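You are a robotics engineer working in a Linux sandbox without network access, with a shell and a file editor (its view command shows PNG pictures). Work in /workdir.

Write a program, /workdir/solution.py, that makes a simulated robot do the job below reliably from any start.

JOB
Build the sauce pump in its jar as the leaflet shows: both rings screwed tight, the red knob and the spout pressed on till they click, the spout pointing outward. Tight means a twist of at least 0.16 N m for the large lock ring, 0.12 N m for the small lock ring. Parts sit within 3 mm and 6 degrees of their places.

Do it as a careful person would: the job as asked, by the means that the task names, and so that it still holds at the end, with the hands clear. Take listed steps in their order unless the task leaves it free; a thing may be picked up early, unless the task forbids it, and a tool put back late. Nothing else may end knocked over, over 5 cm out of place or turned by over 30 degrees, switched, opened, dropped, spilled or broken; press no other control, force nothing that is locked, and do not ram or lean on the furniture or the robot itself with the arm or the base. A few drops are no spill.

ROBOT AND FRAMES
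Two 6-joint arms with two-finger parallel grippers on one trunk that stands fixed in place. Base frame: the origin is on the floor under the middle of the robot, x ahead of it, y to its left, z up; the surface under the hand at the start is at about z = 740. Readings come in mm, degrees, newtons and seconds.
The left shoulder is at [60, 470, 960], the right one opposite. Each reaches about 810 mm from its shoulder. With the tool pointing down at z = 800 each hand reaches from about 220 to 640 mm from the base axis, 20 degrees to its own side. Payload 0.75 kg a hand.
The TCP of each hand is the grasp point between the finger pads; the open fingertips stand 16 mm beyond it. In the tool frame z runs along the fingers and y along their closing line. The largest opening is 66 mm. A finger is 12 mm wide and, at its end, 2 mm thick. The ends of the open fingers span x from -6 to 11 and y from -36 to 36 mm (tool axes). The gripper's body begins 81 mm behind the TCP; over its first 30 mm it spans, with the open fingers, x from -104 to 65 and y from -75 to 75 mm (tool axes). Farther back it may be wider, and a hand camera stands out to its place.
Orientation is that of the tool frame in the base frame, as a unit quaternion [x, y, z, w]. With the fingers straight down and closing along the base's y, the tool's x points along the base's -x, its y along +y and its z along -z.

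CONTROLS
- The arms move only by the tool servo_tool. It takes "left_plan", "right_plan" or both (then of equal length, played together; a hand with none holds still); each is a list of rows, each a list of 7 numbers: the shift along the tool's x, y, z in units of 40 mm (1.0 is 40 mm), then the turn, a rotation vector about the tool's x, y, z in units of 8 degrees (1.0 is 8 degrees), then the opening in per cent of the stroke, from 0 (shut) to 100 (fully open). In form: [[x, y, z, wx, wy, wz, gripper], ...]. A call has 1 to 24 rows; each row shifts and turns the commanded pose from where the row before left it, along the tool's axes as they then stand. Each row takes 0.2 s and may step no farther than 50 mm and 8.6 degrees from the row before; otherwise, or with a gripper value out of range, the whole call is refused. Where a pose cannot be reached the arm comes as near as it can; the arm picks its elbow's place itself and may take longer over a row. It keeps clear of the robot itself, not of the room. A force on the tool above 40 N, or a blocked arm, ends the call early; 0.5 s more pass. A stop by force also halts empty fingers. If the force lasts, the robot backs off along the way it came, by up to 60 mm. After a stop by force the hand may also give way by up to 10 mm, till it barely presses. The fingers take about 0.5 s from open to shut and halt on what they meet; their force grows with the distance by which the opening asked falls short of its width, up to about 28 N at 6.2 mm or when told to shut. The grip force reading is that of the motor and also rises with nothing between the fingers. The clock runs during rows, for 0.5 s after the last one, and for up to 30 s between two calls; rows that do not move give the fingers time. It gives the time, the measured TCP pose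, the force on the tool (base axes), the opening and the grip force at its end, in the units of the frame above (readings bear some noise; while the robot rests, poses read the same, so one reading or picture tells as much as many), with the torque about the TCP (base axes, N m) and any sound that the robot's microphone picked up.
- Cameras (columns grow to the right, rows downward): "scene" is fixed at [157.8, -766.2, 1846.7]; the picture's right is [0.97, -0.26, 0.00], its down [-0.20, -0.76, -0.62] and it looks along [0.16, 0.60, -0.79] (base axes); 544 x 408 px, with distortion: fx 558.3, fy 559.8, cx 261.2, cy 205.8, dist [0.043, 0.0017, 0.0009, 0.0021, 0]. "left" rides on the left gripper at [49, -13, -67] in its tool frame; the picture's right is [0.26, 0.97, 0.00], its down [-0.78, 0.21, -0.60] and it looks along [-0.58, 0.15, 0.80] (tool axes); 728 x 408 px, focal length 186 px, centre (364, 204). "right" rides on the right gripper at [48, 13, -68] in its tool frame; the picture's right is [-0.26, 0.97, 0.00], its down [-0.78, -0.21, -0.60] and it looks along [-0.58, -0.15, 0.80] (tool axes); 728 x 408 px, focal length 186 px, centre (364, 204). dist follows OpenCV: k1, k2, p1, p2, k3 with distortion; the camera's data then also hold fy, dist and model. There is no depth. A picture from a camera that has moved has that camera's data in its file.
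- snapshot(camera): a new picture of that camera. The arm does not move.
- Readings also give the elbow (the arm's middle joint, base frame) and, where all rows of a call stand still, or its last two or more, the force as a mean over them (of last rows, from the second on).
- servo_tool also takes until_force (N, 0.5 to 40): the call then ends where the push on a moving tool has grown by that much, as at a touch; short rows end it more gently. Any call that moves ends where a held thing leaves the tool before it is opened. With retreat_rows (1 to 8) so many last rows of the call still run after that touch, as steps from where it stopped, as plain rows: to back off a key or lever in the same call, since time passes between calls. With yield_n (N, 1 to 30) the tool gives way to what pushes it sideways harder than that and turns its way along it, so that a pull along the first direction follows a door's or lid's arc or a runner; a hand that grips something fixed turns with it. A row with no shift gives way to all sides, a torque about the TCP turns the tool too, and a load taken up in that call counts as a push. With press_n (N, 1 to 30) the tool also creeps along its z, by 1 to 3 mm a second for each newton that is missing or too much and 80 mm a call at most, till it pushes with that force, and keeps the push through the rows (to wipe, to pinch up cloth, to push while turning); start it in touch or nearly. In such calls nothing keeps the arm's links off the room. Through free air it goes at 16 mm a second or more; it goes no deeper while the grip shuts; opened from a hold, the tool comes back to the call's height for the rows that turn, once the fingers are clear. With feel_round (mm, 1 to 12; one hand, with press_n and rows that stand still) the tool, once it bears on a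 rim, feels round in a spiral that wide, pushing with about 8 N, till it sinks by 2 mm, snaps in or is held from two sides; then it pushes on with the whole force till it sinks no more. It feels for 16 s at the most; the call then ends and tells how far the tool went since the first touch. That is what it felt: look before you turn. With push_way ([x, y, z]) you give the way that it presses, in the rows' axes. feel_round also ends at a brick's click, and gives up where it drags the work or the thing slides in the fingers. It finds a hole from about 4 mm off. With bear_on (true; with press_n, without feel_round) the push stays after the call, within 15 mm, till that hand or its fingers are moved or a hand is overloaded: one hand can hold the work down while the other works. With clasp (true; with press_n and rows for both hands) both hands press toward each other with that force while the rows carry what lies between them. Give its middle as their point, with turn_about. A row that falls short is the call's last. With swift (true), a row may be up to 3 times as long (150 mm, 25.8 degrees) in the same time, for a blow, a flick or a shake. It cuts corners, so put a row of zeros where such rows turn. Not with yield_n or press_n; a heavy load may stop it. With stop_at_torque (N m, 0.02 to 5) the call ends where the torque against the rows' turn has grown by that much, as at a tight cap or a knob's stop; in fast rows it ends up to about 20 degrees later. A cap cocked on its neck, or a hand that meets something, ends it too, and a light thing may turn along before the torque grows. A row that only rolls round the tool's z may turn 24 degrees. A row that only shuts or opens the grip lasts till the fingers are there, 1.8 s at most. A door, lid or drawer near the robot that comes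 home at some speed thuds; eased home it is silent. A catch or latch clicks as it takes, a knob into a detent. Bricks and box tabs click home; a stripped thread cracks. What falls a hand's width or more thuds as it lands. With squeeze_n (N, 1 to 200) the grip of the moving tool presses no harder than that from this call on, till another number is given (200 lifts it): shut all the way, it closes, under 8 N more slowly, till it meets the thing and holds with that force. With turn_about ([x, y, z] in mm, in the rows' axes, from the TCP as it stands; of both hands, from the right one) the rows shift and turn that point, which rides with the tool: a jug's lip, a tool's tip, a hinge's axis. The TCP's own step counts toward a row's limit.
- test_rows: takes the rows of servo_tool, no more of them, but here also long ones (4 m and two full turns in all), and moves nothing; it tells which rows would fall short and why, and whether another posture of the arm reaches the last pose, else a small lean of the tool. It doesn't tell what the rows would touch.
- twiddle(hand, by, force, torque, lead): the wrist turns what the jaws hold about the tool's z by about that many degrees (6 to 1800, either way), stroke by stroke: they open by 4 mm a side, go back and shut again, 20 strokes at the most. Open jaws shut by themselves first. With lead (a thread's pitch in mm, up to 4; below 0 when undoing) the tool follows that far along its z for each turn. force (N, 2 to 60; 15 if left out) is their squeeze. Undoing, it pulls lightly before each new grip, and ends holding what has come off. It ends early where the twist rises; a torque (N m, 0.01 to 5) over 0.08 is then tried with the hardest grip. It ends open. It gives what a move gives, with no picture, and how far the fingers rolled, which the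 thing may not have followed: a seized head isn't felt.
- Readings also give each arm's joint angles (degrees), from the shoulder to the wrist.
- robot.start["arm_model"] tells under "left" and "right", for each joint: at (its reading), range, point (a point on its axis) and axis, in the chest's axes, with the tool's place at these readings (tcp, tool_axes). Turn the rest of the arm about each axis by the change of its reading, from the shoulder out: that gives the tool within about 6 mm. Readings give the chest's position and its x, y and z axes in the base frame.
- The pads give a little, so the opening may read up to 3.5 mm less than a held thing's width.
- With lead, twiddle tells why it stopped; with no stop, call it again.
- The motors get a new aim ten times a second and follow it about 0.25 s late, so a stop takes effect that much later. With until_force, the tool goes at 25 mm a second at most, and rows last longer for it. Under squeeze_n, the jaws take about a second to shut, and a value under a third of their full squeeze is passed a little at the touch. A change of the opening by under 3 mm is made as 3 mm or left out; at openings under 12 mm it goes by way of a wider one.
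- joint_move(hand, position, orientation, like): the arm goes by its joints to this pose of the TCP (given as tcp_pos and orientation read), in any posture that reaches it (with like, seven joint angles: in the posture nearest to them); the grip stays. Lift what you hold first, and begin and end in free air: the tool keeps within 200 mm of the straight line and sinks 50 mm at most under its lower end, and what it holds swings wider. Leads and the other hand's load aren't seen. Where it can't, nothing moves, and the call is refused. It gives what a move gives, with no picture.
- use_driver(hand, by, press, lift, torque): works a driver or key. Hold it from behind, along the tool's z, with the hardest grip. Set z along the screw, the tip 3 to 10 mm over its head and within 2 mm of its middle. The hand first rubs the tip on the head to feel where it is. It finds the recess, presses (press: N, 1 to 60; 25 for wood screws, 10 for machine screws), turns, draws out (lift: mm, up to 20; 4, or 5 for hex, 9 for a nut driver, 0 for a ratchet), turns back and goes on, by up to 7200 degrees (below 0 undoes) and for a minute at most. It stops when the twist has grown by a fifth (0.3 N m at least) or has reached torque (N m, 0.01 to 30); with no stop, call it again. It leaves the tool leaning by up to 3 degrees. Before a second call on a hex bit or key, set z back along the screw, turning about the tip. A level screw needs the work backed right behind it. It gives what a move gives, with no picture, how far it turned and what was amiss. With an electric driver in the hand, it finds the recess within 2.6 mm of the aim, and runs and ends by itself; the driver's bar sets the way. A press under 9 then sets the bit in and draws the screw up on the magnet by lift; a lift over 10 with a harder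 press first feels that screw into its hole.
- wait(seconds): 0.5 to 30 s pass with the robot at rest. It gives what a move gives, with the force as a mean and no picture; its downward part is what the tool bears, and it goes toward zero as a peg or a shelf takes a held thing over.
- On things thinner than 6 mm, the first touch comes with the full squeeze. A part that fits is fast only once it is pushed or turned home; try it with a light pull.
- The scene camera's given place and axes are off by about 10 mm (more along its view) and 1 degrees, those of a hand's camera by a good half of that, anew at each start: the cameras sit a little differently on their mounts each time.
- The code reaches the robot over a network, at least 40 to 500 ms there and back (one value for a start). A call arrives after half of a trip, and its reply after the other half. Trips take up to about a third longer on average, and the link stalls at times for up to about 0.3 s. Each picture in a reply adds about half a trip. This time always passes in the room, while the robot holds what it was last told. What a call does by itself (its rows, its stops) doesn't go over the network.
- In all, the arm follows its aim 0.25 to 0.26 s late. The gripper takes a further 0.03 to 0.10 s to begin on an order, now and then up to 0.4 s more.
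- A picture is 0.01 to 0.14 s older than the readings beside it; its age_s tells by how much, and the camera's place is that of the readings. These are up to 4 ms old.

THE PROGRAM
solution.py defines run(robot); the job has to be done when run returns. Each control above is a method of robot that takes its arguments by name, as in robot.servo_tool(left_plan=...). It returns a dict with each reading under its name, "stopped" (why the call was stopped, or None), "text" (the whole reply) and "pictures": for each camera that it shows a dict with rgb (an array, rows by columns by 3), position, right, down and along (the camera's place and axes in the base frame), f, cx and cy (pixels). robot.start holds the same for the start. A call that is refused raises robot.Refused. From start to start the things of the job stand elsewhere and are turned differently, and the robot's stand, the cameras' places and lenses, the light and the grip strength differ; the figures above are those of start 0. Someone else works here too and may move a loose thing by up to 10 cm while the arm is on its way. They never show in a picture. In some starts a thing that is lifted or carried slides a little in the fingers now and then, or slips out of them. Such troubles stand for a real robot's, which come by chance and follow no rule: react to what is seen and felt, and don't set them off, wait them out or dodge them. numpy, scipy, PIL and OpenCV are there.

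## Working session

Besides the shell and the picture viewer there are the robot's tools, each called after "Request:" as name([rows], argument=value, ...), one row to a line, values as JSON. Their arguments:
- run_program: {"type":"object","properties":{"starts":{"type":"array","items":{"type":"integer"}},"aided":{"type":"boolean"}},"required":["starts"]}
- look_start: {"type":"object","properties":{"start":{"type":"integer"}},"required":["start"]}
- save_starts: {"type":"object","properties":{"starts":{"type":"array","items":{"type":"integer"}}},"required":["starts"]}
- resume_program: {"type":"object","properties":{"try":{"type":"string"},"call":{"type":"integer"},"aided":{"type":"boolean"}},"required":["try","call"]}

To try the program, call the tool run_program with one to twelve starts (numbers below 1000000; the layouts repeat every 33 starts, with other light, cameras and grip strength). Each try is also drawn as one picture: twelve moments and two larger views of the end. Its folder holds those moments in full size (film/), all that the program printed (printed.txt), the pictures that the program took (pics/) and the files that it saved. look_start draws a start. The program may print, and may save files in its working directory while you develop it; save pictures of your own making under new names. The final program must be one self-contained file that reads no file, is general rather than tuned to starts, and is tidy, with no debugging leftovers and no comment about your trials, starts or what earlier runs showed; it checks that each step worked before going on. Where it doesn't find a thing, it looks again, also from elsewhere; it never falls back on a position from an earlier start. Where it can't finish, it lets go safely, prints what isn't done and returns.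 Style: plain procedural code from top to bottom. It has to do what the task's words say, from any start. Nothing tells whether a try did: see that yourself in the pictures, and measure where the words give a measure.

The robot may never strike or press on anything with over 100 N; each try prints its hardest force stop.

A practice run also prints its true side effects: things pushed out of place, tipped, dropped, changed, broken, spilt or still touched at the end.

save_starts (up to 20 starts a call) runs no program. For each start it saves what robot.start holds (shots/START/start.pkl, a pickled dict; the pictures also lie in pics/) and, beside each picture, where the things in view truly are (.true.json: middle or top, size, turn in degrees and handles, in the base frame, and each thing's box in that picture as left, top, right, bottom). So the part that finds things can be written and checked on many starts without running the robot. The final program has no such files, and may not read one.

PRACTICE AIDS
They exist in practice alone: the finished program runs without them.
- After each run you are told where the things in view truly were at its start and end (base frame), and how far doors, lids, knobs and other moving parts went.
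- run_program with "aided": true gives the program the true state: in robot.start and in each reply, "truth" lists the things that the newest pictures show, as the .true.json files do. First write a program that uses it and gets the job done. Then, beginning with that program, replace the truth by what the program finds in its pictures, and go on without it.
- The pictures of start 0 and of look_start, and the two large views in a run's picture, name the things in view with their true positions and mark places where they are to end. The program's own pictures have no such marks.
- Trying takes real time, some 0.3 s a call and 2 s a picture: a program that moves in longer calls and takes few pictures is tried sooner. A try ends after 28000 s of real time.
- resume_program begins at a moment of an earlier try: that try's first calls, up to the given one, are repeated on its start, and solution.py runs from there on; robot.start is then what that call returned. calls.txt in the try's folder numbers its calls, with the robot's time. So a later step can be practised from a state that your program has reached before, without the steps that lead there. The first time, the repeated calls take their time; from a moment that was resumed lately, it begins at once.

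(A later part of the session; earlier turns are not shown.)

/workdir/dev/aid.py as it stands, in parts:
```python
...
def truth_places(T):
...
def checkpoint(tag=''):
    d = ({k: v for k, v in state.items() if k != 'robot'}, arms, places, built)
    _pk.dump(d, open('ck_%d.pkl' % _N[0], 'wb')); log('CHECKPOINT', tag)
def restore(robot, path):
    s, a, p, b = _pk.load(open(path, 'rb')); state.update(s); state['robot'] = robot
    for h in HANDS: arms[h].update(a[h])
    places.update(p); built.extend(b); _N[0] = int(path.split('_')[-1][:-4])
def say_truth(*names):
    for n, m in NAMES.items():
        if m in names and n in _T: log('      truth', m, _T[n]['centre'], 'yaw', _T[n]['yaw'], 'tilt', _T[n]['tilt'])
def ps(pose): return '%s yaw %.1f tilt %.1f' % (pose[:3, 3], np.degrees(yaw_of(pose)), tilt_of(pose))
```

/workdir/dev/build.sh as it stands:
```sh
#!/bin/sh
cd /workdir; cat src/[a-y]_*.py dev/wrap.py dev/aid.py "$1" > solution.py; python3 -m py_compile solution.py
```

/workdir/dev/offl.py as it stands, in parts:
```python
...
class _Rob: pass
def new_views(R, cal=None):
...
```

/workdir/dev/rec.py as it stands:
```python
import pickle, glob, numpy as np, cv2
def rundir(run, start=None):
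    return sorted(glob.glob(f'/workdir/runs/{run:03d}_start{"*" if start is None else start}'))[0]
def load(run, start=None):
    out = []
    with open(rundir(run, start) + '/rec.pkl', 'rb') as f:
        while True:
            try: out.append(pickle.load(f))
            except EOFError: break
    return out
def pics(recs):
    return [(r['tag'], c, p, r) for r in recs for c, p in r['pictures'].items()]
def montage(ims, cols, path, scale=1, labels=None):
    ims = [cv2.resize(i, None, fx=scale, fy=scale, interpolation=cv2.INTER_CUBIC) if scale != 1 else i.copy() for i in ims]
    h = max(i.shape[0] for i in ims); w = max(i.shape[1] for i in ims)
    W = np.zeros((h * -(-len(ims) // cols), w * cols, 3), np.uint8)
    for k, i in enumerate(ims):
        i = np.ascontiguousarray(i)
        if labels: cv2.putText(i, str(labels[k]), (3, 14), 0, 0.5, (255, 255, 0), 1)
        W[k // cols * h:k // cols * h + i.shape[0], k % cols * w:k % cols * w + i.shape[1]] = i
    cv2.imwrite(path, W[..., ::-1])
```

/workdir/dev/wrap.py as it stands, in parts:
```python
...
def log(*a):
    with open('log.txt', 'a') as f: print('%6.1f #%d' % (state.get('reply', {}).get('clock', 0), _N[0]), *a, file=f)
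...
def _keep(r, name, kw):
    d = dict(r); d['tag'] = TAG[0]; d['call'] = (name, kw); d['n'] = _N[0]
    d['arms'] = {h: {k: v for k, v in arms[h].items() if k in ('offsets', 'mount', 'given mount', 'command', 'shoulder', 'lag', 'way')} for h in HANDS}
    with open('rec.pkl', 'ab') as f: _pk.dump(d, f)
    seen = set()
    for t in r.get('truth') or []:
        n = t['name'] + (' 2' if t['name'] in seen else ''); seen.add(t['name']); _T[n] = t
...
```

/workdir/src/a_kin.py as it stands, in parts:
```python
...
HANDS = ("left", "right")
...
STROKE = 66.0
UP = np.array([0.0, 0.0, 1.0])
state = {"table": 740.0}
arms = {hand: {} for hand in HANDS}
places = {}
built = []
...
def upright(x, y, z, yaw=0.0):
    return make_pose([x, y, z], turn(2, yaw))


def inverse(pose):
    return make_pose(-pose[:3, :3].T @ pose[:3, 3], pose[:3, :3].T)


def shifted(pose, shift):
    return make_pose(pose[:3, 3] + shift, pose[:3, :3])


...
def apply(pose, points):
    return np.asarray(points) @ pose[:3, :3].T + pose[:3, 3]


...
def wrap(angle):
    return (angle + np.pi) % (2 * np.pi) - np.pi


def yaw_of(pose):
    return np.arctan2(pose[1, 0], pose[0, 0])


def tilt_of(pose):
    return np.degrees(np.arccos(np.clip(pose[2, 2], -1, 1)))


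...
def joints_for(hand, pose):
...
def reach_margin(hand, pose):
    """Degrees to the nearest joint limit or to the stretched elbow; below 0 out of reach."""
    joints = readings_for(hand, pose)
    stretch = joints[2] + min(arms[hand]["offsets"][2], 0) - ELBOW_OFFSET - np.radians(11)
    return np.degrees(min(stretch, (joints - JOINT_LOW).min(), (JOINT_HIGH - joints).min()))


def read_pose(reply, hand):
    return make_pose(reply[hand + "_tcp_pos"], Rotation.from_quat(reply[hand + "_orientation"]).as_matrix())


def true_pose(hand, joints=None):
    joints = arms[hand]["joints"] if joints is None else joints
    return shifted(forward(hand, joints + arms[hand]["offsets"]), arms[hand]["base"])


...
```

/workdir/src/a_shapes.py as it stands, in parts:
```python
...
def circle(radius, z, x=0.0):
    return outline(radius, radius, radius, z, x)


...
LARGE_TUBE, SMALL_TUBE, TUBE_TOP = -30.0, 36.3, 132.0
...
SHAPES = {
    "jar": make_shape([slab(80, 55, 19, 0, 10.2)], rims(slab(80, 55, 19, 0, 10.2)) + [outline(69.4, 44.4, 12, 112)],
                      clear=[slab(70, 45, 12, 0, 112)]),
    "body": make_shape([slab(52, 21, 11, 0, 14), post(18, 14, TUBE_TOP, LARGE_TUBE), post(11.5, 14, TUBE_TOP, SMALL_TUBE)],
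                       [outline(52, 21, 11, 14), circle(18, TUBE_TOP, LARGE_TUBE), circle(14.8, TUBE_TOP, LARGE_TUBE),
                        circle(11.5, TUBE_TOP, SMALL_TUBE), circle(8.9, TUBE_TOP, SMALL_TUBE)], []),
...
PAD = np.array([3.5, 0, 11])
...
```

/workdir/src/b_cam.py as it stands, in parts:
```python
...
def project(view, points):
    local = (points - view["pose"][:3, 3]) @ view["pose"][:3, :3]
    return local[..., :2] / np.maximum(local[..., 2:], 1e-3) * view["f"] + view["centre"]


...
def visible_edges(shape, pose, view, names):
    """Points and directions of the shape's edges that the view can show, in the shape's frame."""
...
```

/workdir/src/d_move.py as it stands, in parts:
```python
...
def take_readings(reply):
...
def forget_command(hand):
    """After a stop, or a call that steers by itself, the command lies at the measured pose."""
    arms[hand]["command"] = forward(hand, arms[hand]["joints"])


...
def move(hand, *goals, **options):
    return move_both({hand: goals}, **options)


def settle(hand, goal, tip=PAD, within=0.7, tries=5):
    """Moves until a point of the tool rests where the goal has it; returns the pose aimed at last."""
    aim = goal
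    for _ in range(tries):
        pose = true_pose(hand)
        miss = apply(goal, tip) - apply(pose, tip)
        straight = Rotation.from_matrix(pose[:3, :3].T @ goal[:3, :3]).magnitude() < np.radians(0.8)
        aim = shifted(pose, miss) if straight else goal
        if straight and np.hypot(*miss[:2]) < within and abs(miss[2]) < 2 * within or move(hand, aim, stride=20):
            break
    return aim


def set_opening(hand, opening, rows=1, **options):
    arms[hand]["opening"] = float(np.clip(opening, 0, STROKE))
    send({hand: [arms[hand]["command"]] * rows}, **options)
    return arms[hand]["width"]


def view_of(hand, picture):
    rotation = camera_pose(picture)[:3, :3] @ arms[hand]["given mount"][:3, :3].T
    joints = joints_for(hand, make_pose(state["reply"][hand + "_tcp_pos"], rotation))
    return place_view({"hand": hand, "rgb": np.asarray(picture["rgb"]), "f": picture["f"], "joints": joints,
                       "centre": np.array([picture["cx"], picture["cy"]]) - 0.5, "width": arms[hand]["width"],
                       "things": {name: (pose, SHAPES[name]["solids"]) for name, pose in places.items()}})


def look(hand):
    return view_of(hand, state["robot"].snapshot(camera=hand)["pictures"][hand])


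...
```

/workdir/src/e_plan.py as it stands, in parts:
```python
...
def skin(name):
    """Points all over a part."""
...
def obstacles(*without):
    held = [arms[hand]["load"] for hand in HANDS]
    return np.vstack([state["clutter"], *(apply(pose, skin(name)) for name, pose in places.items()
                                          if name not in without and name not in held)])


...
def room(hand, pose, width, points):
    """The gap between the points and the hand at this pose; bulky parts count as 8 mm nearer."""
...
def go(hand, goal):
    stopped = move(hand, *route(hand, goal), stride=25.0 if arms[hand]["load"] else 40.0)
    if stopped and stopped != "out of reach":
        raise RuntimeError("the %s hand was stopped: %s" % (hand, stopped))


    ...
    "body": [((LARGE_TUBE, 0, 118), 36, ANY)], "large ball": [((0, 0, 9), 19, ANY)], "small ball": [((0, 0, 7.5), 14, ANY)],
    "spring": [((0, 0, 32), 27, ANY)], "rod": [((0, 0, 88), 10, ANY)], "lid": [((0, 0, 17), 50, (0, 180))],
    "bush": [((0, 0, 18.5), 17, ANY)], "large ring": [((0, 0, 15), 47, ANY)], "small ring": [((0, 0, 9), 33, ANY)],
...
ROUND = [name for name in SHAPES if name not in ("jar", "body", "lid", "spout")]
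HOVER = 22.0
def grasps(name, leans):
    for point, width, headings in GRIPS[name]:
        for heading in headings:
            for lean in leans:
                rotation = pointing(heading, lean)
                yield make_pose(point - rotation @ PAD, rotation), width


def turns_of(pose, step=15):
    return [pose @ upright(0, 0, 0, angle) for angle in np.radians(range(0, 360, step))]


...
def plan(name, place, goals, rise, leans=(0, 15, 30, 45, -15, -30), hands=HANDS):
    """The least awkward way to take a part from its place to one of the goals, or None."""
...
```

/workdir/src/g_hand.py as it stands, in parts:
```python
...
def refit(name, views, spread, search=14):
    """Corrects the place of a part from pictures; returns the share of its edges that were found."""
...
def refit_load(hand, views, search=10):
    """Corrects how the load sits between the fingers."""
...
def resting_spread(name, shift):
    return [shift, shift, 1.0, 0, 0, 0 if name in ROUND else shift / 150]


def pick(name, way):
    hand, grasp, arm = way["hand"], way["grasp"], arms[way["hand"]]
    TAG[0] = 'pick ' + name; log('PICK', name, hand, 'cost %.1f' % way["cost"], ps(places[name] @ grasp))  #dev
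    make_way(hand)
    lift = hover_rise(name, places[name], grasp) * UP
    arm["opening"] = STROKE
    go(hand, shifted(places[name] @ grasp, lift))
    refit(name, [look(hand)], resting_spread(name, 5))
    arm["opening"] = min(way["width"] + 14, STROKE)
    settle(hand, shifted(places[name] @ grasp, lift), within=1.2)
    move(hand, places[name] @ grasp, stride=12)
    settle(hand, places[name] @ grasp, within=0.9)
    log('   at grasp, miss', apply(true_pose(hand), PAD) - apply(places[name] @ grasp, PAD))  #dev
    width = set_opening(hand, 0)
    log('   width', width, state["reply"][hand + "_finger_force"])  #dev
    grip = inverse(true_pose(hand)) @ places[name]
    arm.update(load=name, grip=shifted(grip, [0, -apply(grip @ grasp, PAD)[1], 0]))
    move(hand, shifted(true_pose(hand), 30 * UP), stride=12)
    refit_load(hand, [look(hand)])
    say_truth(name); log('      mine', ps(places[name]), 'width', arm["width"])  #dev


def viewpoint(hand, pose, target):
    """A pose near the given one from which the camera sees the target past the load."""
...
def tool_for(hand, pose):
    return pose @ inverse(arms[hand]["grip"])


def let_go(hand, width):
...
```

```bash
cd /workdir; cat > dev/t10.py <<'E'
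from offl import *
R=load(13,0); V=new_views(R)
prev={}
for i,r in enumerate(R[:-1]):
    if r['call'][0]!='servo_tool': continue
    for h in HANDS:
        if h+'_plan' not in r['call'][1]: continue
        q=joints_for(h,read_pose(r,h)); c=joints_for(h,R[i+1]['arms'][h]['command'])
        if h in prev and (r['n']<29 or 122<r['n']<148): print(r['n'],h[0],len(r['call'][1][h+'_plan']),'dq',np.degrees(q-prev[h]),'c-q',np.degrees(c-q),'way',r['arms'][h]['way'].astype(int))
        prev[h]=q
E
python3 dev/t10.py
```

```text
4 l 2 dq [-0.97  1.39 -2.31  0.1   1.17 -0.33] c-q [-0.1  -1.37  2.62  0.48 -1.52 -0.44] way [-1  1 -1  1  1 -1]
5 l 2 dq [ 0.3   0.01  0.31 -0.1  -0.68  0.24] c-q [ 0.08 -2.38  2.47  0.61 -1.2  -0.03] way [ 1 -1  1  1 -1  1]
6 l 2 dq [ 0.09 -0.44  1.45  0.11 -0.66  0.12] c-q [ 0.09 -2.74  2.25  0.48 -1.11 -0.08] way [ 1 -1  1  1 -1  1]
7 l 2 dq [ 0.04  0.02 -0.11 -0.12  0.43  0.03] c-q [ 0.02 -1.32  0.29  0.62 -0.15 -0.14] way [ 1  1 -1  1  1  1]
8 l 2 dq [-0.02 -0.19 -1.25  0.36  0.76 -0.49] c-q [-0.38 -2.28  1.28  0.84 -0.92 -0.43] way [-1 -1 -1  1  1 -1]
9 l 5 dq [-0.34 -0.95  9.62  0.36 -9.34 -0.38] c-q [-0.22 -0.18  0.66  0.66 -0.26 -0.1 ] way [-1  1  1  1 -1 -1]
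10 l 2 dq [-0.02  0.84 -1.28 -0.13  0.89  0.58] c-q [ 0.1  -0.08  0.2   0.45 -0.15 -0.19] way [ 1  1 -1 -1  1  1]
11 l 2 dq [ 0.2  -0.15  0.93 -0.11 -0.78  0.19] c-q [ 0.01 -1.07  0.98  0.56 -0.5  -0.19] way [ 1 -1  1 -1 -1  1]
12 l 1 dq [-0.03  0.16 -0.29 -0.    0.24 -0.13] c-q [ 0.04 -1.23  1.27  0.57 -0.75 -0.06] way [ 1 -1  1 -1 -1  1]
13 l 4 dq [ 0.01  0.2  -5.31 -0.02  5.68  0.01] c-q [ 0.02 -1.72  0.64  0.56 -0.53 -0.2 ] way [ 1 -1 -1 -1  1  1]
15 l 19 dq [-30.76 -16.48   8.14   1.71   7.52 -28.5 ] c-q [ 0.29 -1.15  0.75 -0.28 -0.5  -0.01] way [-1 -1  1  1 -1 -1]
17 l 3 dq [ 0.82 -5.99 16.16 -1.83 -8.73  0.27] c-q [ 0.17 -1.78  0.19 -0.21  0.01  0.54] way [ 1 -1  1 -1 -1  1]
18 l 2 dq [ 0.01 -0.64 -0.1  -0.11  0.26  0.75] c-q [-0.22 -1.57 -1.01 -0.02  0.52  0.1 ] way [-1 -1 -1 -1  1  1]
19 l 2 dq [-0.25  0.1  -1.02  0.21  0.79  0.02] c-q [-0.03 -0.39 -0.85 -0.28  0.29  0.04] way [-1  1 -1 -1  1  1]
20 l 2 dq [ 0.04 -0.17  0.31 -0.08 -0.46  0.03] c-q [-0.1  -0.18 -0.12 -0.15  0.08  0.03] way [-1  1  1 -1 -1  1]
21 l 2 dq [-0.05  0.04  0.25  0.1  -0.22 -0.05] c-q [-0.03 -1.4   0.36 -0.27 -0.24  0.1 ] way [-1 -1  1 -1 -1  1]
23 l 2 dq [ 0.01  0.09  0.39 -0.07 -0.12  0.  ] c-q [-0.05 -1.69  0.39 -0.17 -0.33  0.1 ] way [-1 -1  1 -1 -1  1]
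24 l 2 dq [ 0.   -0.13 -0.56  0.02  0.43  0.01] c-q [ 0.2  -0.39 -0.51 -0.2   0.11  0.13] way [ 1  1 -1 -1  1  1]
25 l 2 dq [ 0.15  0.02  0.82 -0.05 -0.75  0.13] c-q [ 0.08 -1.49 -0.09 -0.15  0.13  0.03] way [ 1 -1  1 -1 -1  1]
26 l 2 dq [-0.   -0.08 -0.61 -0.    0.69 -0.14] c-q [-0.17 -0.41 -0.73 -0.16  0.21  0.11] way [-1  1 -1 -1  1  1]
27 l 2 dq [-0.06  0.06  0.13 -0.   -0.19 -0.06] c-q [-0.16 -0.38 -0.05 -0.15 -0.05  0.1 ] way [-1  1  1 -1 -1  1]
28 l 3 dq [-0.04  0.    1.71  0.02 -1.97 -0.07] c-q [-0.17 -0.07  0.41 -0.08 -0.43 -0.35] way [-1  1  1 -1 -1 -1]
124 l 2 dq [-1.2   1.45 -2.24  1.1   1.16 -1.16] c-q [-0.33  0.39 -0.83  1.    0.38 -0.76] way [-1  1 -1  1  1 -1]
125 l 2 dq [ 0.28 -0.01  0.52 -0.11 -0.63  0.2 ] c-q [-0.15  0.4  -0.33  1.11  0.43 -0.42] way [ 1  1  1  1 -1  1]
126 l 6 dq [-0.01  4.63  3.04  0.08 -7.79  0.03] c-q [-0.11  0.54 -0.    1.14  0.19 -0.64] way [ 1  1  1  1 -1  1]
127 l 2 dq [-0.02  0.05  0.31  0.   -0.37 -0.03] c-q [-0.04  0.45  0.18  1.13  0.04 -0.51] way [ 1  1  1  1 -1  1]
128 l 2 dq [ 0.02  0.1   0.14  0.   -0.24  0.01] c-q [ 0.   -0.64  0.24  1.12  0.14 -0.46] way [ 1 -1  1  1 -1  1]
129 l 1 dq [ 0.01 -0.02  0.07  0.   -0.04  0.  ] c-q [-0.   -0.62  0.17  1.12  0.18 -0.46] way [ 1 -1  1  1 -1  1]
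130 l 4 dq [ 0.1  -2.39 -1.6  -0.06  4.79  0.1 ] c-q [-0.11 -1.06 -0.69  1.18  0.24 -0.58] way [ 1 -1 -1  1  1  1]
132 l 19 dq [-38.58  13.92 -53.97   0.72  39.51  -9.25] c-q [ 0.3  -0.32  0.44 -0.03 -0.24  0.08] way [-1  1 -1 -1  1 -1]
134 l 3 dq [  0.87  -7.08  17.73  -0.26 -10.15   0.78] c-q [ 0.3  -1.44  0.35 -0.36  0.07  0.5 ] way [ 1 -1  1 -1 -1  1]
135 l 2 dq [-0.11 -0.06 -1.78 -0.06  1.69 -0.07] c-q [-0.16 -0.14  0.04 -0.2  -0.2  -0.12] way [-1  1 -1 -1  1 -1]
136 l 2 dq [-0.17 -0.09  1.49  0.04 -1.5  -0.15] c-q [-0.17 -0.02 -0.08 -0.25  0.31 -0.15] way [-1  1  1 -1 -1 -1]
137 l 2 dq [ 0.02  0.06 -1.11 -0.09  1.26 -0.01] c-q [-0.28 -0.06 -0.15 -0.15 -0.25 -0.21] way [-1  1 -1 -1  1 -1]
138 l 2 dq [-0.01 -0.01 -0.12 -0.05 -0.89 -0.03] c-q [-0.3   0.24 -0.09 -0.12  0.14 -0.24] way [-1  1 -1 -1 -1 -1]
140 l 2 dq [-0.14 -0.18  2.13  0.05 -0.92 -0.12] c-q [-0.2  -1.4   0.53 -0.18 -0.26 -0.16] way [-1 -1  1 -1 -1 -1]
141 l 2 dq [ 0.15 -0.4  -0.13 -0.49 -0.08  0.5 ] c-q [ 0.18 -1.59  0.71 -0.16 -0.52  0.34] way [ 1 -1  1 -1 -1  1]
142 l 2 dq [ 0.25 -0.08 -0.88 -0.09  0.29  0.25] c-q [ 0.09 -0.16 -0.17 -0.08  0.19  0.23] way [ 1  1 -1 -1  1  1]
143 l 2 dq [ 0.02  0.01  0.9  -0.03 -0.55  0.  ] c-q [ 0.08 -1.68  1.15 -0.07 -0.61  0.24] way [ 1 -1  1 -1 -1  1]
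144 l 2 dq [ 0.04 -0.08 -0.68 -0.06  0.6   0.05] c-q [ 0.05 -1.5   0.67 -0.01 -0.52  0.19] way [ 1 -1 -1 -1  1  1]
145 l 4 dq [-0.13 -0.02  3.78  0.47 -3.69  0.06] c-q [-0.12 -1.68  1.07 -0.07 -0.44  0.13] way [-1 -1  1  1 -1  1]
147 l 6 dq [ 0.03  0.07  6.12 -0.12 -6.74  0.05] c-q [-0.15 -0.05  1.14 -0.19 -0.65  0.1 ] way [-1  1  1 -1 -1  1]
```

```bash
cd /workdir; cat dev/e5.py dev/e6.py dev/e7.py | cut -c1-230
```

```text
def main(robot):
    start_arms(robot)
    h = 'right'
    move('left', make_pose([300, 450, 950], pointing(0)))
    move(h, make_pose([360, -30, 930], pointing(40)))
    J = [0, 1, 3, 4, 5, 6]
    c0 = joints_for(h, arms[h]['command'])
    def show(tag, c):
        log(tag, 'c', np.degrees(c - c0), 'q', np.degrees(arms[h]['joints'] - c0), 'read', np.array(state['reply'][h + '_joint angles'])[J], arms[h]['force'])
    show('init', c0)
    for k in range(2): take_readings(robot.wait(seconds=1)); show('wait', c0)
    c = c0.copy()
    for j, steps in ((2, [.3] * 4 + [-.3] * 6 + [0, 1.5, 0, 0]), (1, [.4] * 3 + [-.4] * 7 + [0, 2.5, 0, 0]), (4, [.2] * 4 + [-.2] * 5), (0, [.1] * 4 + [-.1] * 6)):
        for d in steps:
            c[j] += np.radians(d)
            if d: send({h: [forward(h, c)]})
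            else: take_readings(robot.wait(seconds=1))
            show('%d %4.1f' % (j, d), c)
def main(robot):
    start_arms(robot)
    rng = np.random.default_rng(0)
    J = [0, 1, 3, 4, 5, 6]
    def both(f):
        send({h: f(h) for h in HANDS})
    def show(tag):
        for h in HANDS:
            c = joints_for(h, G[h]); q = np.radians(state['reply'][h + '_joint angles'])[J]
            log(tag, h[0], 'dp', read_pose(state['reply'], h)[:3, 3] - G[h][:3, 3], 'q-c', np.degrees(q - c))
    for P in ([(380, 130, 900, -30), (380, -130, 850, 30)], [(350, 350, 850, 0), (420, -250, 960, 20)]):
        G = {h: make_pose(p[:3], pointing(p[3])) for h, p in zip(HANDS, P)}
        move_both({h: [G[h]] for h in HANDS})
        Q = {h: joints_for(h, G[h]) for h in HANDS}
        def away():
            both(lambda h: [forward(h, Q[h] + np.radians(rng.uniform(-2, 2, 6)))] * 2)
        for k in range(5):
            away(); both(lambda h: [G[h]] * 2); show('plain')
        A = np.radians([0.5, 1.6, -1.3, 0.8, 0.8, 0.8])
        for k in range(5):
            away(); both(lambda h: [forward(h, Q[h] + A * (-1) ** i * (1 - i / 12)) for i in range(13)] + [G[h]]); show('dith1')
        for k in range(5):
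            away(); both(lambda h: [forward(h, Q[h] + A * (-1) ** (i // 2) * (1 - (i // 2) / 10)) for i in range(21)] + [G[h]]); show('dith2')
        for k in range(5):
            away(); both(lambda h: [forward(h, Q[h] - A * s) for s in (2, 2, 2, 1.5, 1, .6, .3, .1, 0, 0)]); show('oneway')
        for k in range(3):
            take_readings(robot.wait(seconds=4)); show('wait')
def main(robot):
    start_arms(robot)
    rng = np.random.default_rng(1)
    out = []
    PLAY = np.radians([0.12, 0.55, 0.45, 0.15, 0.2, 0.15])
    for trial in range(12):
        variant = trial % 3
        G = {h: make_pose([rng.uniform(330, 420), s * rng.uniform(110, 300), rng.uniform(830, 960)], pointing(rng.uniform(-90, 90))) for h, s in zip(HANDS, (1, -1))}
        for h in HANDS: arms[h]['lag'] = np.array([-PLAY, PLAY]) + np.radians([0, -.5, .2, 0, 0, 0])
        send({h: commands_along(h, [shifted(G[h], 30 * UP), G[h]], 40) for h in HANDS})
        Q = {h: joints_for(h, G[h]) for h in HANDS}
        E = [[true_pose(h)[:3, 3] - G[h][:3, 3] for h in HANDS]]
        A = np.radians([0.4, 1.3, -1.1, 0.6, 0.6, 0.5])
        for it in range(6):
            cmd = {}
            for h in HANDS:
                a = arms[h]; err = Q[h] - a['joints']
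                if variant == 0:
                    a['lag'] = a['lag'] + err * (0.8 if it < 2 else 0.5)
                    c = Q[h] + a['lag'].mean(0)
                    cmd[h] = [forward(h, c + A * (-1) ** i * (1 - i / 8)) for i in range(9)]
                elif variant == 1:
                    err = joints_for(h, make_pose(G[h][:3, 3], true_pose(h)[:3, :3])) - a['joints'] if it else err
                    big = abs(err) > np.radians([.03, .04, .05, .1, .1, .2])
                    a['lag'] = a['lag'] + err * 0.8
                    a['way'] = np.where(big, np.sign(err), a['way'])
                    cmd[h] = [forward(h, Q[h] + a['lag'].mean(0) + a['way'] * PLAY * 0.8)] * 2
                else:
                    cmd[h] = [shifted(a['command'], G[h][:3, 3] - true_pose(h)[:3, 3])] * 2
            send(cmd)
            E.append([true_pose(h)[:3, 3] - G[h][:3, 3] for h in HANDS])
        for dz in (10, 30):
            send({h: commands_along(h, [shifted(G[h], -dz * UP)], 4) for h in HANDS} if variant < 2 else {h: [shifted(arms[h]['command'], -k * UP * (10 if dz == 10 else 20) / 3) for k in (1, 2, 3)] for h in HANDS})
            E.append([true_pose(h)[:3, 3] - G[h][:3, 3] + dz * UP for h in HANDS])
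        E = np.array(E)
        for k in range(2): log(variant, 'lat', np.hypot(E[:, k, 0], E[:, k, 1]).round(1), 'z', E[:, k, 2].round(1))
```

```bash
cd /workdir; python3 - <<'E'
s=open('dev/wrap.py').read()
s=s.replace("if k in ('offsets', 'mount', 'given mount', 'command', 'shoulder', 'lag', 'way')} for h in HANDS}","} for h in HANDS}; d['places'] = dict(places); d['built'] = list(built)")
open('dev/wrap.py','w').write(s)
E
cat > dev/show.py <<'E'
"""show.py run start n1 n2 ... [-r raw] [-z zoom radius px] : pictures with the model as it stood after them"""
from offl import *
def restore_at(R,i):
    rob=_Rob(); rob.start=R[0]
    r=R[i]
    for h in HANDS: arms[h].update(r['arms'][h])
    places.clear(); places.update(r.get('places',{}))
def view_at(R,n,after=False):
    i=[k for k,r in enumerate(R) if r['n']==n][0]
    restore_at(R,i); state['reply']=[r for r in R[:i+1] if 'clock' in r][-1]
    for h in HANDS:
        arms[h].setdefault('base',np.zeros(3)); arms[h]['width']=state['reply'][h+'_grip_width']
    h=[c for c in R[i]['pictures'] if c!='scene'][0]
    if after and i+1<len(R) and 'places' in R[i+1]: places.update(R[i+1]['places'])
    return view_of(h,R[i]['pictures'][h])
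def overlay(v,raw=False,k=2,box=(170,0,570,330),names=None):
    x0,y0,x1,y1=box; im=cv2.resize(v['rgb'][y0:y1,x0:x1],None,fx=k,fy=k,interpolation=cv2.INTER_CUBIC); im=(255*(im/255.)**.7).astype(np.uint8)
    if not raw:
        for nm in names or places:
            P=places[nm]
            if np.linalg.norm(P[:3,3]-v['pose'][:3,3])>330: continue
            e=visible_edges(SHAPES[nm],P,v,[nm])
            for p in (project(v,apply(P,e[:,:3]))-[x0,y0]+.5)*k-.5: cv2.circle(im,(int(p[0]*16),int(p[1]*16)),14,(255,0,255),-1,cv2.LINE_AA,4)
    return im
if __name__=='__main__':
    a=sys.argv[1:]; R=load(int(a[0]),int(a[1])); ns=[int(x) for x in a[2:] if x.isdigit()]
    box=(0,0,728,408) if '-f' in a else (240,100,520,330) if '-z' in a else (170,40,590,408); k=1 if '-f' in a else 2.5 if '-z' in a else 1.7
    ims=[overlay(view_at(R,n,True),'-r' in a,k,box) for n in ns]
    montage(ims,min(len(ims),2),'/workdir/tmp/o.png',labels=ns)
E
python3 dev/show.py 13 0 16 22 32 139 -r
```

```text
Traceback (most recent call last):
  File "/workdir/dev/show.py", line 28, in <module>
    ims=[overlay(view_at(R,n,True),'-r' in a,k,box) for n in ns]
                 ~~~~~~~^^^^^^^^^^
  File "/workdir/dev/show.py", line 10, in view_at
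    restore_at(R,i); state['reply']=[r for r in R[:i+1] if 'clock' in r][-1]
    ~~~~~~~~~~^^^^^
  File "/workdir/dev/show.py", line 4, in restore_at
    rob=_Rob(); rob.start=R[0]
        ^^^^
NameError: name '_Rob' is not defined
```

View /workdir/tmp/o.png

```text
The path /workdir/tmp/o.png does not exist. Please provide a valid path.
```

```bash
cd /workdir; sed -i '/rob=_Rob(); rob.start=R\[0\]$/d' dev/show.py; python3 dev/show.py 13 0 16 22 32 139 -r
```

```text
(no output)
```

View /workdir/tmp/o.png

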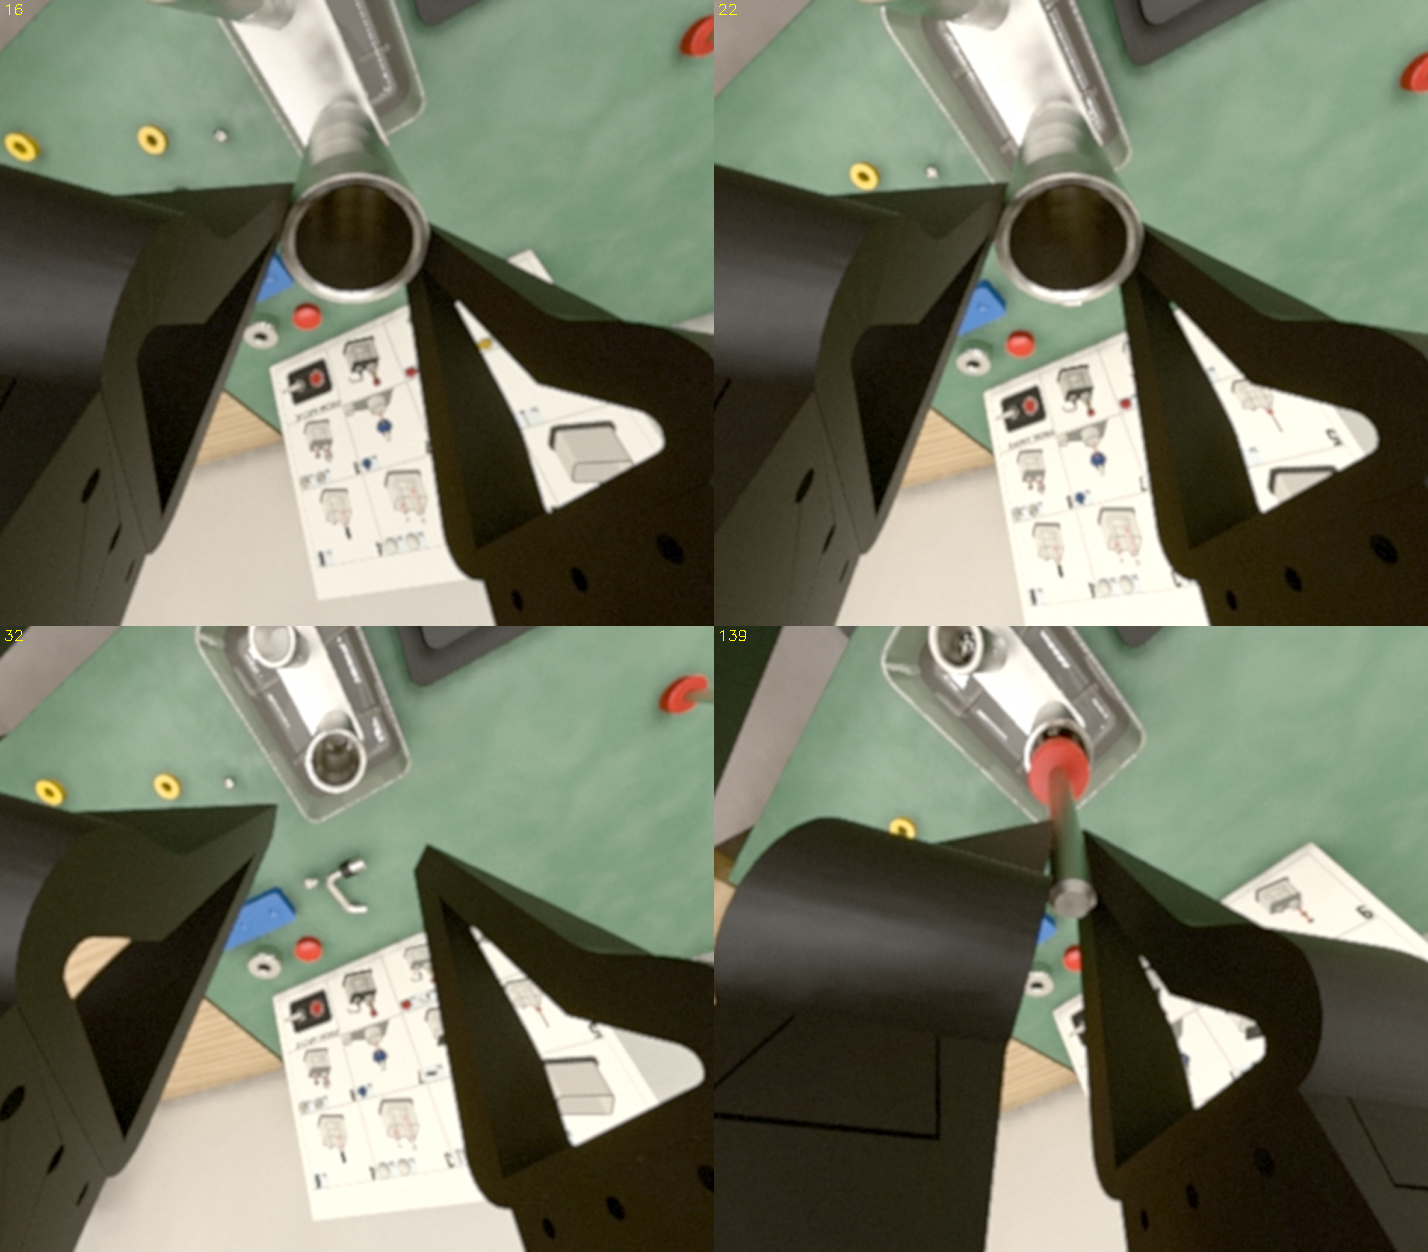

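```bash
cd /workdir; sed -i 's/^PLAY = .*/PLAY = np.radians([0.1, 0.55, 0.36, 0.12, 0.16, 0.12])/' src/d_move.py; python3 - <<'E'
s=open('/workdir/src/d_move.py').read()
a=s.index('def settle('); b=s.index('def set_opening')
s=s[:a]+'''def aim_at(hand, goal, tip):
    """The goal or, where the tool already stands almost so, its present pose moved to bring the tip there."""
    pose = true_pose(hand)
    if Rotation.from_matrix(pose[:3, :3].T @ goal[:3, :3]).magnitude() > np.radians(0.8):
        return goal
    return shifted(pose, apply(goal, tip) - apply(pose, tip))


def settle(hand, goal, tip=PAD, within=0.7, heights=()):
    """Comes down by way of the heights over the goal, till a point of the tool rests where the goal has it."""
    for height in (*heights, 0):
        move(hand, aim_at(hand, shifted(goal, height * UP), tip), stride=12)
        log('      step', height, apply(true_pose(hand), tip) - apply(goal, tip) - height * UP)  #dev
    for _ in range(4):
        miss = apply(goal, tip) - apply(true_pose(hand), tip)
        if np.hypot(*miss[:2]) < within and abs(miss[2]) < 1.6 or move(hand, aim_at(hand, goal, tip), stride=12):
            break
        log('      settle', apply(true_pose(hand), tip) - apply(goal, tip))  #dev


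'''+s[b:]
open('/workdir/src/d_move.py','w').write(s)
s=open('/workdir/src/g_hand.py').read()
s=s.replace('''    settle(hand, shifted(places[name] @ grasp, lift), within=1.2)
    move(hand, places[name] @ grasp, stride=12)
    settle(hand, places[name] @ grasp, within=0.9)
''','''    settle(hand, places[name] @ grasp, within=1.2, heights=(lift[2] - 12, lift[2] - 20, 5))
''')
open('/workdir/src/g_hand.py','w').write(s)
E
cat > dev/ins.py <<'E'
def press(hand, force, rows=6, **kw):
    way = true_pose(hand)[:3, :3].T @ -UP
    row = [0.0] * 6 + [100 * arms[hand]['opening'] / STROKE]
    r = take_readings(state['robot'].servo_tool(**{hand + '_plan': [row] * rows}, press_n=force, push_way=way.tolist(), **kw)); forget_command(hand)
    return r
def retruth(name):
    keep = dict(places); c = state['clutter']; truth_places(_T); new = places[name]; places.update(keep); state['clutter'] = c
    if np.linalg.norm(new[:3,3] - keep[name][:3,3]) > 12: places[name] = new
def insert(name, target, seat, rise, release=0.0, tspread=None, yaws=None, leans=(0,15,30,45,-15,-30), tip=(0,0,0), keep=False, gate2=None, hands=HANDS):
    retruth(name)
    base = places[target] @ seat
    goals = turns_of(base) if name in ROUND else [base @ upright(0,0,0,a) for a in (yaws or [0])]
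    way = plan(name, places[name], goals, rise, leans, hands)
    hand = way['hand']; seat = inverse(places[target]) @ way['goal']
    pick(name, way); TAG[0] = 'put ' + name
    def at(h):
        P = places[target] @ seat
        return tool_for(hand, upright(*(P[:3,3] + h * UP), yaw_of(P)))
    go(hand, viewpoint(hand, at(rise + HOVER), target))
    v = [look(hand)]
    sp = tspread or [3,3,1.5,0,0,0.02]
    refit(target, v, sp); refit_load(hand, v, 6)
    move(hand, at(rise + 15), stride=15)
    v += [look(hand)]
    refit(target, v, np.array(sp)/3, 0); refit_load(hand, v[1:], 0)
    rel = lambda: inverse(places[target] @ seat) @ places[name]
    gate = gate2 or rise
    settle(hand, at(gate + 4), apply(arms[hand]['grip'], tip), within=0.6, heights=(5,) if not gate2 else (rise - gate + 3, 12, 5))
    log('   hover', ps(rel())); say_truth(name, target)
    for h in [gate - 9, release] if gate - 9 > release else [release]:
        st = move(hand, aim_at(hand, at(h), apply(arms[hand]['grip'], tip)), stride=8, free=False)
        log('   down to', h, st, ps(rel()), 'force', arms[hand]['force']); look(hand); say_truth(name, target)
        if h == gate - 9 and rel()[2,3] > gate - 3.5:
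            press(hand, 10, feel_round=4); log('   felt', ps(rel())); say_truth(name, target)
    if keep: return hand, way, rel
    let_go(hand, way['width']); look(hand); say_truth(name, target); built.append(name)
    places[name] = places[target] @ seat
    checkpoint(name)
E
cat > dev/e10.py <<'E'
def main(robot):
    restore(robot, '/workdir/runs/013_start0/ck_93.pkl')
    for n in ('large ball','small ball'): places[n] = shifted(places[n], -100*UP)
    insert('spring', 'body', upright(LARGE_TUBE,0,TUBE_TOP-22), 22)
    places['spring'] = shifted(places['spring'], -60*UP)
    insert('rod', 'body', upright(LARGE_TUBE,0,TUBE_TOP-48), 48)
    insert('lid', 'body', upright(0,0,92), 112, gate2=40)
    insert('bush', 'rod', upright(0,0,42), 73, tspread=[1,1,3,0.04,0.04,0], tip=(0,0,0))
E
sed -i 's#dev/aid.py#dev/aid.py dev/ins.py#' dev/build.sh; sh dev/build.sh dev/e10.py; python3 - <<'E'
import sys; sys.path.insert(0,'/workdir/dev')
from rec import *
last=None
for r in load(13,0):
    for t in r.get('truth') or []:
        if t['name']=='pump spring' and t['centre']!=last: last=t['centre']; print(r['n'],r['tag'],r['call'][0],last)
E
```

```text
0  start [559.0, 462.0, 762.0]
95 pick spring servo_tool [495.0, 451.0, 762.0]
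96 pick spring snapshot [484.0, 449.0, 762.0]
97 pick spring servo_tool [470.0, 447.0, 762.0]
```

Request:
resume_program(try="013_start0", call=93, aided=true)

```text
start 0: the program ran to its end; ended at 153 s after 47 calls; force stops 0; side effects: none; picture: runs/014_start0/film.png
truly, at the start (base frame, mm): pump jar middle [326.0, 63.0, 796.0], turned -179.0 degrees; pump body middle [553.0, 246.0, 806.0], turned -177.0 degrees; large valve ball middle [491.0, -47.0, 749.0], turned -145.0 degrees; small valve ball middle [345.0, -59.0, 747.0], turned 137.0 degrees; pump spring middle [559.0, 462.0, 762.0], turned -37.0 degrees; piston rod middle [482.0, 350.0, 798.0], turned 99.0 degrees; pump lid middle [322.0, 214.0, 751.0], turned -93.0 degrees; guide bush middle [326.0, 357.0, 751.0], turned -18.0 degrees; portion collar middle [317.0, -120.0, 745.0], turned -129.0 degrees; portion collar middle [259.0, -238.0, 745.0], turned 151.0 degrees; large lock ring middle [582.0, -180.0, 754.0], turned -37.0 degrees; small lock ring middle [380.0, -142.0, 747.0], turned -59.0 degrees; plunger knob middle [594.0, -111.0, 751.0], turned 93.0 degrees; pump spout middle [529.0, -1.0, 751.0], turned 6.0 degrees; drying block middle [505.0, -170.0, 750.0], turned -90.0 degrees; wooden grip middle [430.0, 460.0, 780.0], turned 90.0 degrees
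truly, at the end (base frame, mm): pump jar middle [326.0, 63.0, 796.0], turned -179.0 degrees; pump body middle [326.0, 64.0, 822.0], turned -179.0 degrees; small valve ball middle [290.0, 63.0, 848.0], turned 138.0 degrees; piston rod middle [355.0, 64.0, 851.0], turned 70.0 degrees; pump lid middle [322.0, 214.0, 751.0], turned -93.0 degrees; guide bush middle [326.0, 357.0, 751.0], turned -18.0 degrees; portion collar middle [317.0, -120.0, 745.0], turned -129.0 degrees; portion collar middle [259.0, -238.0, 745.0], turned 151.0 degrees; large lock ring middle [582.0, -180.0, 754.0], turned -37.0 degrees; small lock ring middle [380.0, -142.0, 747.0], turned -59.0 degrees; plunger knob middle [594.0, -111.0, 751.0], turned 93.0 degrees; pump spout middle [529.0, -1.0, 751.0], turned 6.0 degrees; drying block middle [505.0, -170.0, 750.0], turned -90.0 degrees; sauce pump leaflet middle [749.0, -13.0, 873.0], turned -86.0 degrees; drip tray middle [490.0, -685.0, 750.0], turned -90.0 degrees
Traceback (most recent call last):
  File "solution.py", line 918, in run
    try: main(_Proxy(robot))
         ~~~~^^^^^^^^^^^^^^^
  File "solution.py", line 994, in main
    insert('lid', 'body', upright(0,0,92), 112, gate2=40)
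    ~~~~~~^^^^^^^^^^^^^^^^^^^^^^^^^^^^^^^^^^^^^^^^^^^^^^^
  File "solution.py", line 963, in insert
    hand = way['hand']; seat = inverse(places[target]) @ way['goal']
           ~~~^^^^^^^^
TypeError: 'NoneType' object is not subscriptable
```

```bash
cd /workdir; python3 - <<'E'
s=open('/workdir/src/g_hand.py').read()
s=s.replace('''    refit(name, [look(hand)], resting_spread(name, 5))
''','''    if refit(name, [look(hand)], resting_spread(name, 5)) < 0.2:
        take_readings(state['robot'].wait(seconds=3)); look(hand); retruth(name); go(hand, shifted(places[name] @ grasp, lift)); refit(name, [look(hand)], resting_spread(name, 5))  #dev
''')
open('/workdir/src/g_hand.py','w').write(s)
E
cat > dev/e10.py <<'E'
def main(robot):
    restore(robot, '/workdir/runs/013_start0/ck_93.pkl')
    for n in ('large ball','small ball'): places[n] = shifted(places[n], -100*UP)
    insert('spring', 'body', upright(LARGE_TUBE,0,TUBE_TOP-22), 22)
    places['spring'] = shifted(places['spring'], -60*UP)
    insert('rod', 'body', upright(LARGE_TUBE,0,TUBE_TOP-48), 48)
E
sh dev/build.sh dev/e10.py; cat > dev/t11.py <<'E'
from offl import *
import pickle
s,a,p,b=pickle.load(open(sorted(glob.glob('runs/014_start0/ck_*'))[-1],'rb')); state.update(s); places.update(p)
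for h in HANDS: arms[h].update(a[h])
name='lid'; goal=places['body']@upright(0,0,92); around=obstacles(name); own=np.vstack([around,apply(places[name],skin(name))])
for h in HANDS:
  for g,w in grasps(name,(0,15,30,45,-15,-30)):
    A,B=places[name]@g,goal@g
    print(h,round(np.degrees(yaw_of(g))),round(180-tilt_of(g)),np.array([reach_margin(h,A),room(h,A,64,own),reach_margin(h,B),reach_margin(h,shifted(B,134*UP)),room(h,B,58,around)]))
E
python3 dev/t11.py | head -12; grep -A12 "PICK rod" runs/014_start0/log.txt | cut -c1-150
```

```text
left 180 0 [ 26.79 -11.09  36.53  31.03 -16.56]
left 180 15 [ 15.85   3.53  29.91  17.73 -10.53]
left 180 30 [ 17.59   3.48  21.14   3.39 -10.12]
left 180 45 [ 14.36   3.58  10.14 -11.83  -3.29]
left 180 15 [ 36.4  -34.6   40.69  42.59 -20.  ]
left 180 30 [ 28.47 -39.04  41.28  51.03  -4.56]
left 0 0 [26.24  4.   35.82 30.46 -4.5 ]
left 0 15 [26.06 -1.36 40.31 42.1   5.  ]
left 0 30 [ 19.19 -32.95  41.55  50.66   6.07]
left 0 45 [ 16.16 -41.31  40.72  52.21   6.02]
left 0 15 [ 15.43   3.53  28.92  17.07 -10.53]
left 0 30 [ 17.65   3.48  19.88   2.49 -10.12]
 127.6 #117 PICK rod left cost 4.1 [485.03 348.25 839.  ] yaw 150.0 tilt 180.0
 130.4 #119    refit rod [486.07 345.95 739.81] yaw -0.0 tilt 0.0 moved [ 4.07 -4.05 -0.19] share 0.49 n 131
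 131.7 #120       step 41.5 [-0.33 -0.65  1.2 ]
 132.7 #121       step 33.5 [-0.48 -0.2   0.58]
 134.0 #122       step 5 [ 0.42 -0.56  0.68]
 135.0 #123       step 0 [ 0.22 -0.33 -0.12]
 135.0 #123    at grasp, miss [ 0.22 -0.33 -0.12]
 136.0 #124    width 8.9 28.2
 137.4 #126    in hand rod [0.13 0.36 0.45] [-0.31 -0.62  0.01] share 0.45 n 158
 137.4 #126       truth rod [480.0, 351.0, 823.0] yaw 99.0 tilt 1
 137.4 #126       mine [484.39 347.43 765.16] yaw 0.0 tilt 0.1 width 8.9
 141.9 #128    refit body [326.59  60.88 754.54] yaw -179.6 tilt 0.0 moved [-0.21 -0.29  0.21] share 0.57 n 100
 141.9 #128    in hand rod [-0.03 -0.03  0.35] [0.31 0.13 0.03] share 0.39 n 157
```

Request:
resume_program(try="013_start0", call=93, aided=true)

```text
start 0: the program ran to its end; ended at 161 s after 54 calls; force stops 0; side effects: none; picture: runs/015_start0/film.png
truly, at the start (base frame, mm): pump jar middle [326.0, 63.0, 796.0], turned -179.0 degrees; pump body middle [553.0, 246.0, 806.0], turned -177.0 degrees; large valve ball middle [491.0, -47.0, 749.0], turned -145.0 degrees; small valve ball middle [345.0, -59.0, 747.0], turned 137.0 degrees; pump spring middle [559.0, 462.0, 762.0], turned -37.0 degrees; piston rod middle [482.0, 350.0, 798.0], turned 99.0 degrees; pump lid middle [322.0, 214.0, 751.0], turned -93.0 degrees; guide bush middle [326.0, 357.0, 751.0], turned -18.0 degrees; portion collar middle [317.0, -120.0, 745.0], turned -129.0 degrees; portion collar middle [259.0, -238.0, 745.0], turned 151.0 degrees; large lock ring middle [582.0, -180.0, 754.0], turned -37.0 degrees; small lock ring middle [380.0, -142.0, 747.0], turned -59.0 degrees; plunger knob middle [594.0, -111.0, 751.0], turned 93.0 degrees; pump spout middle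 [529.0, -1.0, 751.0], turned 6.0 degrees; drying block middle [505.0, -170.0, 750.0], turned -90.0 degrees; wooden grip middle [430.0, 460.0, 780.0], turned 90.0 degrees
truly, at the end (base frame, mm): pump jar middle [326.0, 63.0, 796.0], turned -179.0 degrees; pump body middle [326.0, 64.0, 822.0], turned -179.0 degrees; small valve ball middle [290.0, 63.0, 848.0], turned 138.0 degrees; piston rod middle [356.0, 65.0, 896.0], turned 70.0 degrees; pump lid middle [322.0, 214.0, 751.0], turned -93.0 degrees; guide bush middle [326.0, 357.0, 751.0], turned -18.0 degrees; portion collar middle [317.0, -120.0, 745.0], turned -129.0 degrees; portion collar middle [259.0, -238.0, 745.0], turned 151.0 degrees; large lock ring middle [582.0, -180.0, 754.0], turned -37.0 degrees; small lock ring middle [380.0, -142.0, 747.0], turned -59.0 degrees; plunger knob middle [594.0, -111.0, 751.0], turned 93.0 degrees; pump spout middle [529.0, -1.0, 751.0], turned 6.0 degrees; drying block middle [505.0, -170.0, 750.0], turned -90.0 degrees; sauce pump leaflet middle [749.0, -13.0, 873.0], turned -86.0 degrees; drip tray middle [490.0, -685.0, 750.0], turned -90.0 degrees
```

```bash
cd /workdir; grep -v "truth\|step" runs/015_start0/log.txt | cut -c1-150 | grep -A30 "refit spring" | head -16; grep CHECK runs/015_start0/log.txt; sed -i 's/"lid": \[((0, 0, 17), 50, (0, 180))\],/"lid": [((x, 0, 17.5), 50, (0, 180)) for x in (0, -15, 15)],/' src/e_plan.py; cat > dev/e10.py <<'E'
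def main(robot):
    restore(robot, '/workdir/runs/015_start0/ck_147.pkl')
    insert('lid', 'body', upright(0,0,100), 104, gate2=32)
    places['lid'] = shifted(places['lid'], -8*UP)
    v=[look('left')]; refit('lid', v, [2,2,5,0.02,0.02,0.02]); refit('rod', v, [1,1,3,0.04,0.04,0]); refit('body', v, [2,2,2,0,0,0.02])
    insert('bush', 'rod', upright(0,0,41), 74, tspread=[1,1,3,0.04,0.04,0], tip=(0,0,0))
E
sh dev/build.sh dev/e10.py; tail -2 runs/015_start0/calls.txt
```

```text
 105.3 #96    refit spring [559.02 462.3  740.  ] yaw 0.0 tilt 0.0 moved [0.02 0.3  0.  ] share 0.00 n 100
 110.5 #100    refit spring [473.49 443.17 740.05] yaw 0.0 tilt 0.0 moved [ 3.49 -3.83  0.05] share 0.40 n 96
 114.8 #104    at grasp, miss [-0.18 -0.64 -1.43]
 115.8 #105    width 26.6 28.1
 117.1 #107    in hand spring [-0.09  0.45  0.32] [-0.8  -1.1   0.02] share 0.36 n 120
 117.1 #107       mine [474.11 443.64 767.75] yaw -0.1 tilt 0.9 width 26.6
 125.2 #110    refit body [326.61  61.01 754.43] yaw -179.5 tilt 0.0 moved [ 0.19 -1.36 -0.27] share 0.55 n 109
 125.2 #110    in hand spring [-0.3   0.26  0.75] [-0.2   0.02  0.01] share 0.37 n 119
 126.5 #112    refit body [326.59  60.85 754.5 ] yaw -179.5 tilt 0.0 moved [0.02 0.16 0.07] share 0.50 n 228
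 126.5 #112    in hand spring [0.12 0.13 0.28] [-0.21  0.74  0.02] share 0.29 n 120
 129.5 #115       settle [-0.12  0.68 -2.1 ]
 130.5 #116       settle [-0.57  0.3   1.09]
 131.4 #117       settle [ 0.53 -1.06  3.  ]
 132.5 #118       settle [ 0.34 -0.56  0.8 ]
 132.5 #118    hover [ 0.64 -0.16 26.8 ] yaw -0.1 tilt 0.2
 133.7 #119    down to 13 None [ 0.5 -0.1 15.1] yaw -0.1 tilt 0.4 force [ 0.2 -0.9  0.7]
 137.6 #125 CHECKPOINT spring
 161.3 #147 CHECKPOINT rod
146 161.3 s servo_tool
147 161.4 s snapshot
```

Request:
resume_program(try="015_start0", call=147, aided=true)

```text
start 0: the program ran to its end; ended at 219 s after 49 calls; force stops 0; side effects: none; picture: runs/016_start0/film.png
truly, at the start (base frame, mm): pump jar middle [326.0, 63.0, 796.0], turned -179.0 degrees; pump body middle [553.0, 246.0, 806.0], turned -177.0 degrees; large valve ball middle [491.0, -47.0, 749.0], turned -145.0 degrees; small valve ball middle [345.0, -59.0, 747.0], turned 137.0 degrees; pump spring middle [559.0, 462.0, 762.0], turned -37.0 degrees; piston rod middle [482.0, 350.0, 798.0], turned 99.0 degrees; pump lid middle [322.0, 214.0, 751.0], turned -93.0 degrees; guide bush middle [326.0, 357.0, 751.0], turned -18.0 degrees; portion collar middle [317.0, -120.0, 745.0], turned -129.0 degrees; portion collar middle [259.0, -238.0, 745.0], turned 151.0 degrees; large lock ring middle [582.0, -180.0, 754.0], turned -37.0 degrees; small lock ring middle [380.0, -142.0, 747.0], turned -59.0 degrees; plunger knob middle [594.0, -111.0, 751.0], turned 93.0 degrees; pump spout middle [529.0, -1.0, 751.0], turned 6.0 degrees; drying block middle [505.0, -170.0, 750.0], turned -90.0 degrees; wooden grip middle [430.0, 460.0, 780.0], turned 90.0 degrees
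truly, at the end (base frame, mm): pump jar middle [326.0, 63.0, 796.0], turned -179.0 degrees; pump body middle [326.0, 64.0, 822.0], turned -179.0 degrees; small valve ball middle [290.0, 63.0, 848.0], turned 139.0 degrees; piston rod middle [356.0, 64.0, 896.0], turned 72.0 degrees; pump lid middle [325.0, 63.0, 857.0], turned -179.0 degrees; guide bush middle [356.0, 64.0, 892.0], turned -4.0 degrees; portion collar middle [317.0, -120.0, 745.0], turned -129.0 degrees; portion collar middle [259.0, -238.0, 745.0], turned 151.0 degrees; large lock ring middle [582.0, -180.0, 754.0], turned -37.0 degrees; small lock ring middle [380.0, -142.0, 747.0], turned -59.0 degrees; plunger knob middle [594.0, -111.0, 751.0], turned 93.0 degrees; pump spout middle [529.0, -1.0, 751.0], turned 6.0 degrees; drying block middle [505.0, -170.0, 750.0], turned -90.0 degrees; sauce pump leaflet middle [749.0, -13.0, 873.0], turned -86.0 degrees; drip tray middle [490.0, -685.0, 750.0], turned -90.0 degrees; wooden grip middle [430.0, 460.0, 780.0], turned 90.0 degrees
```

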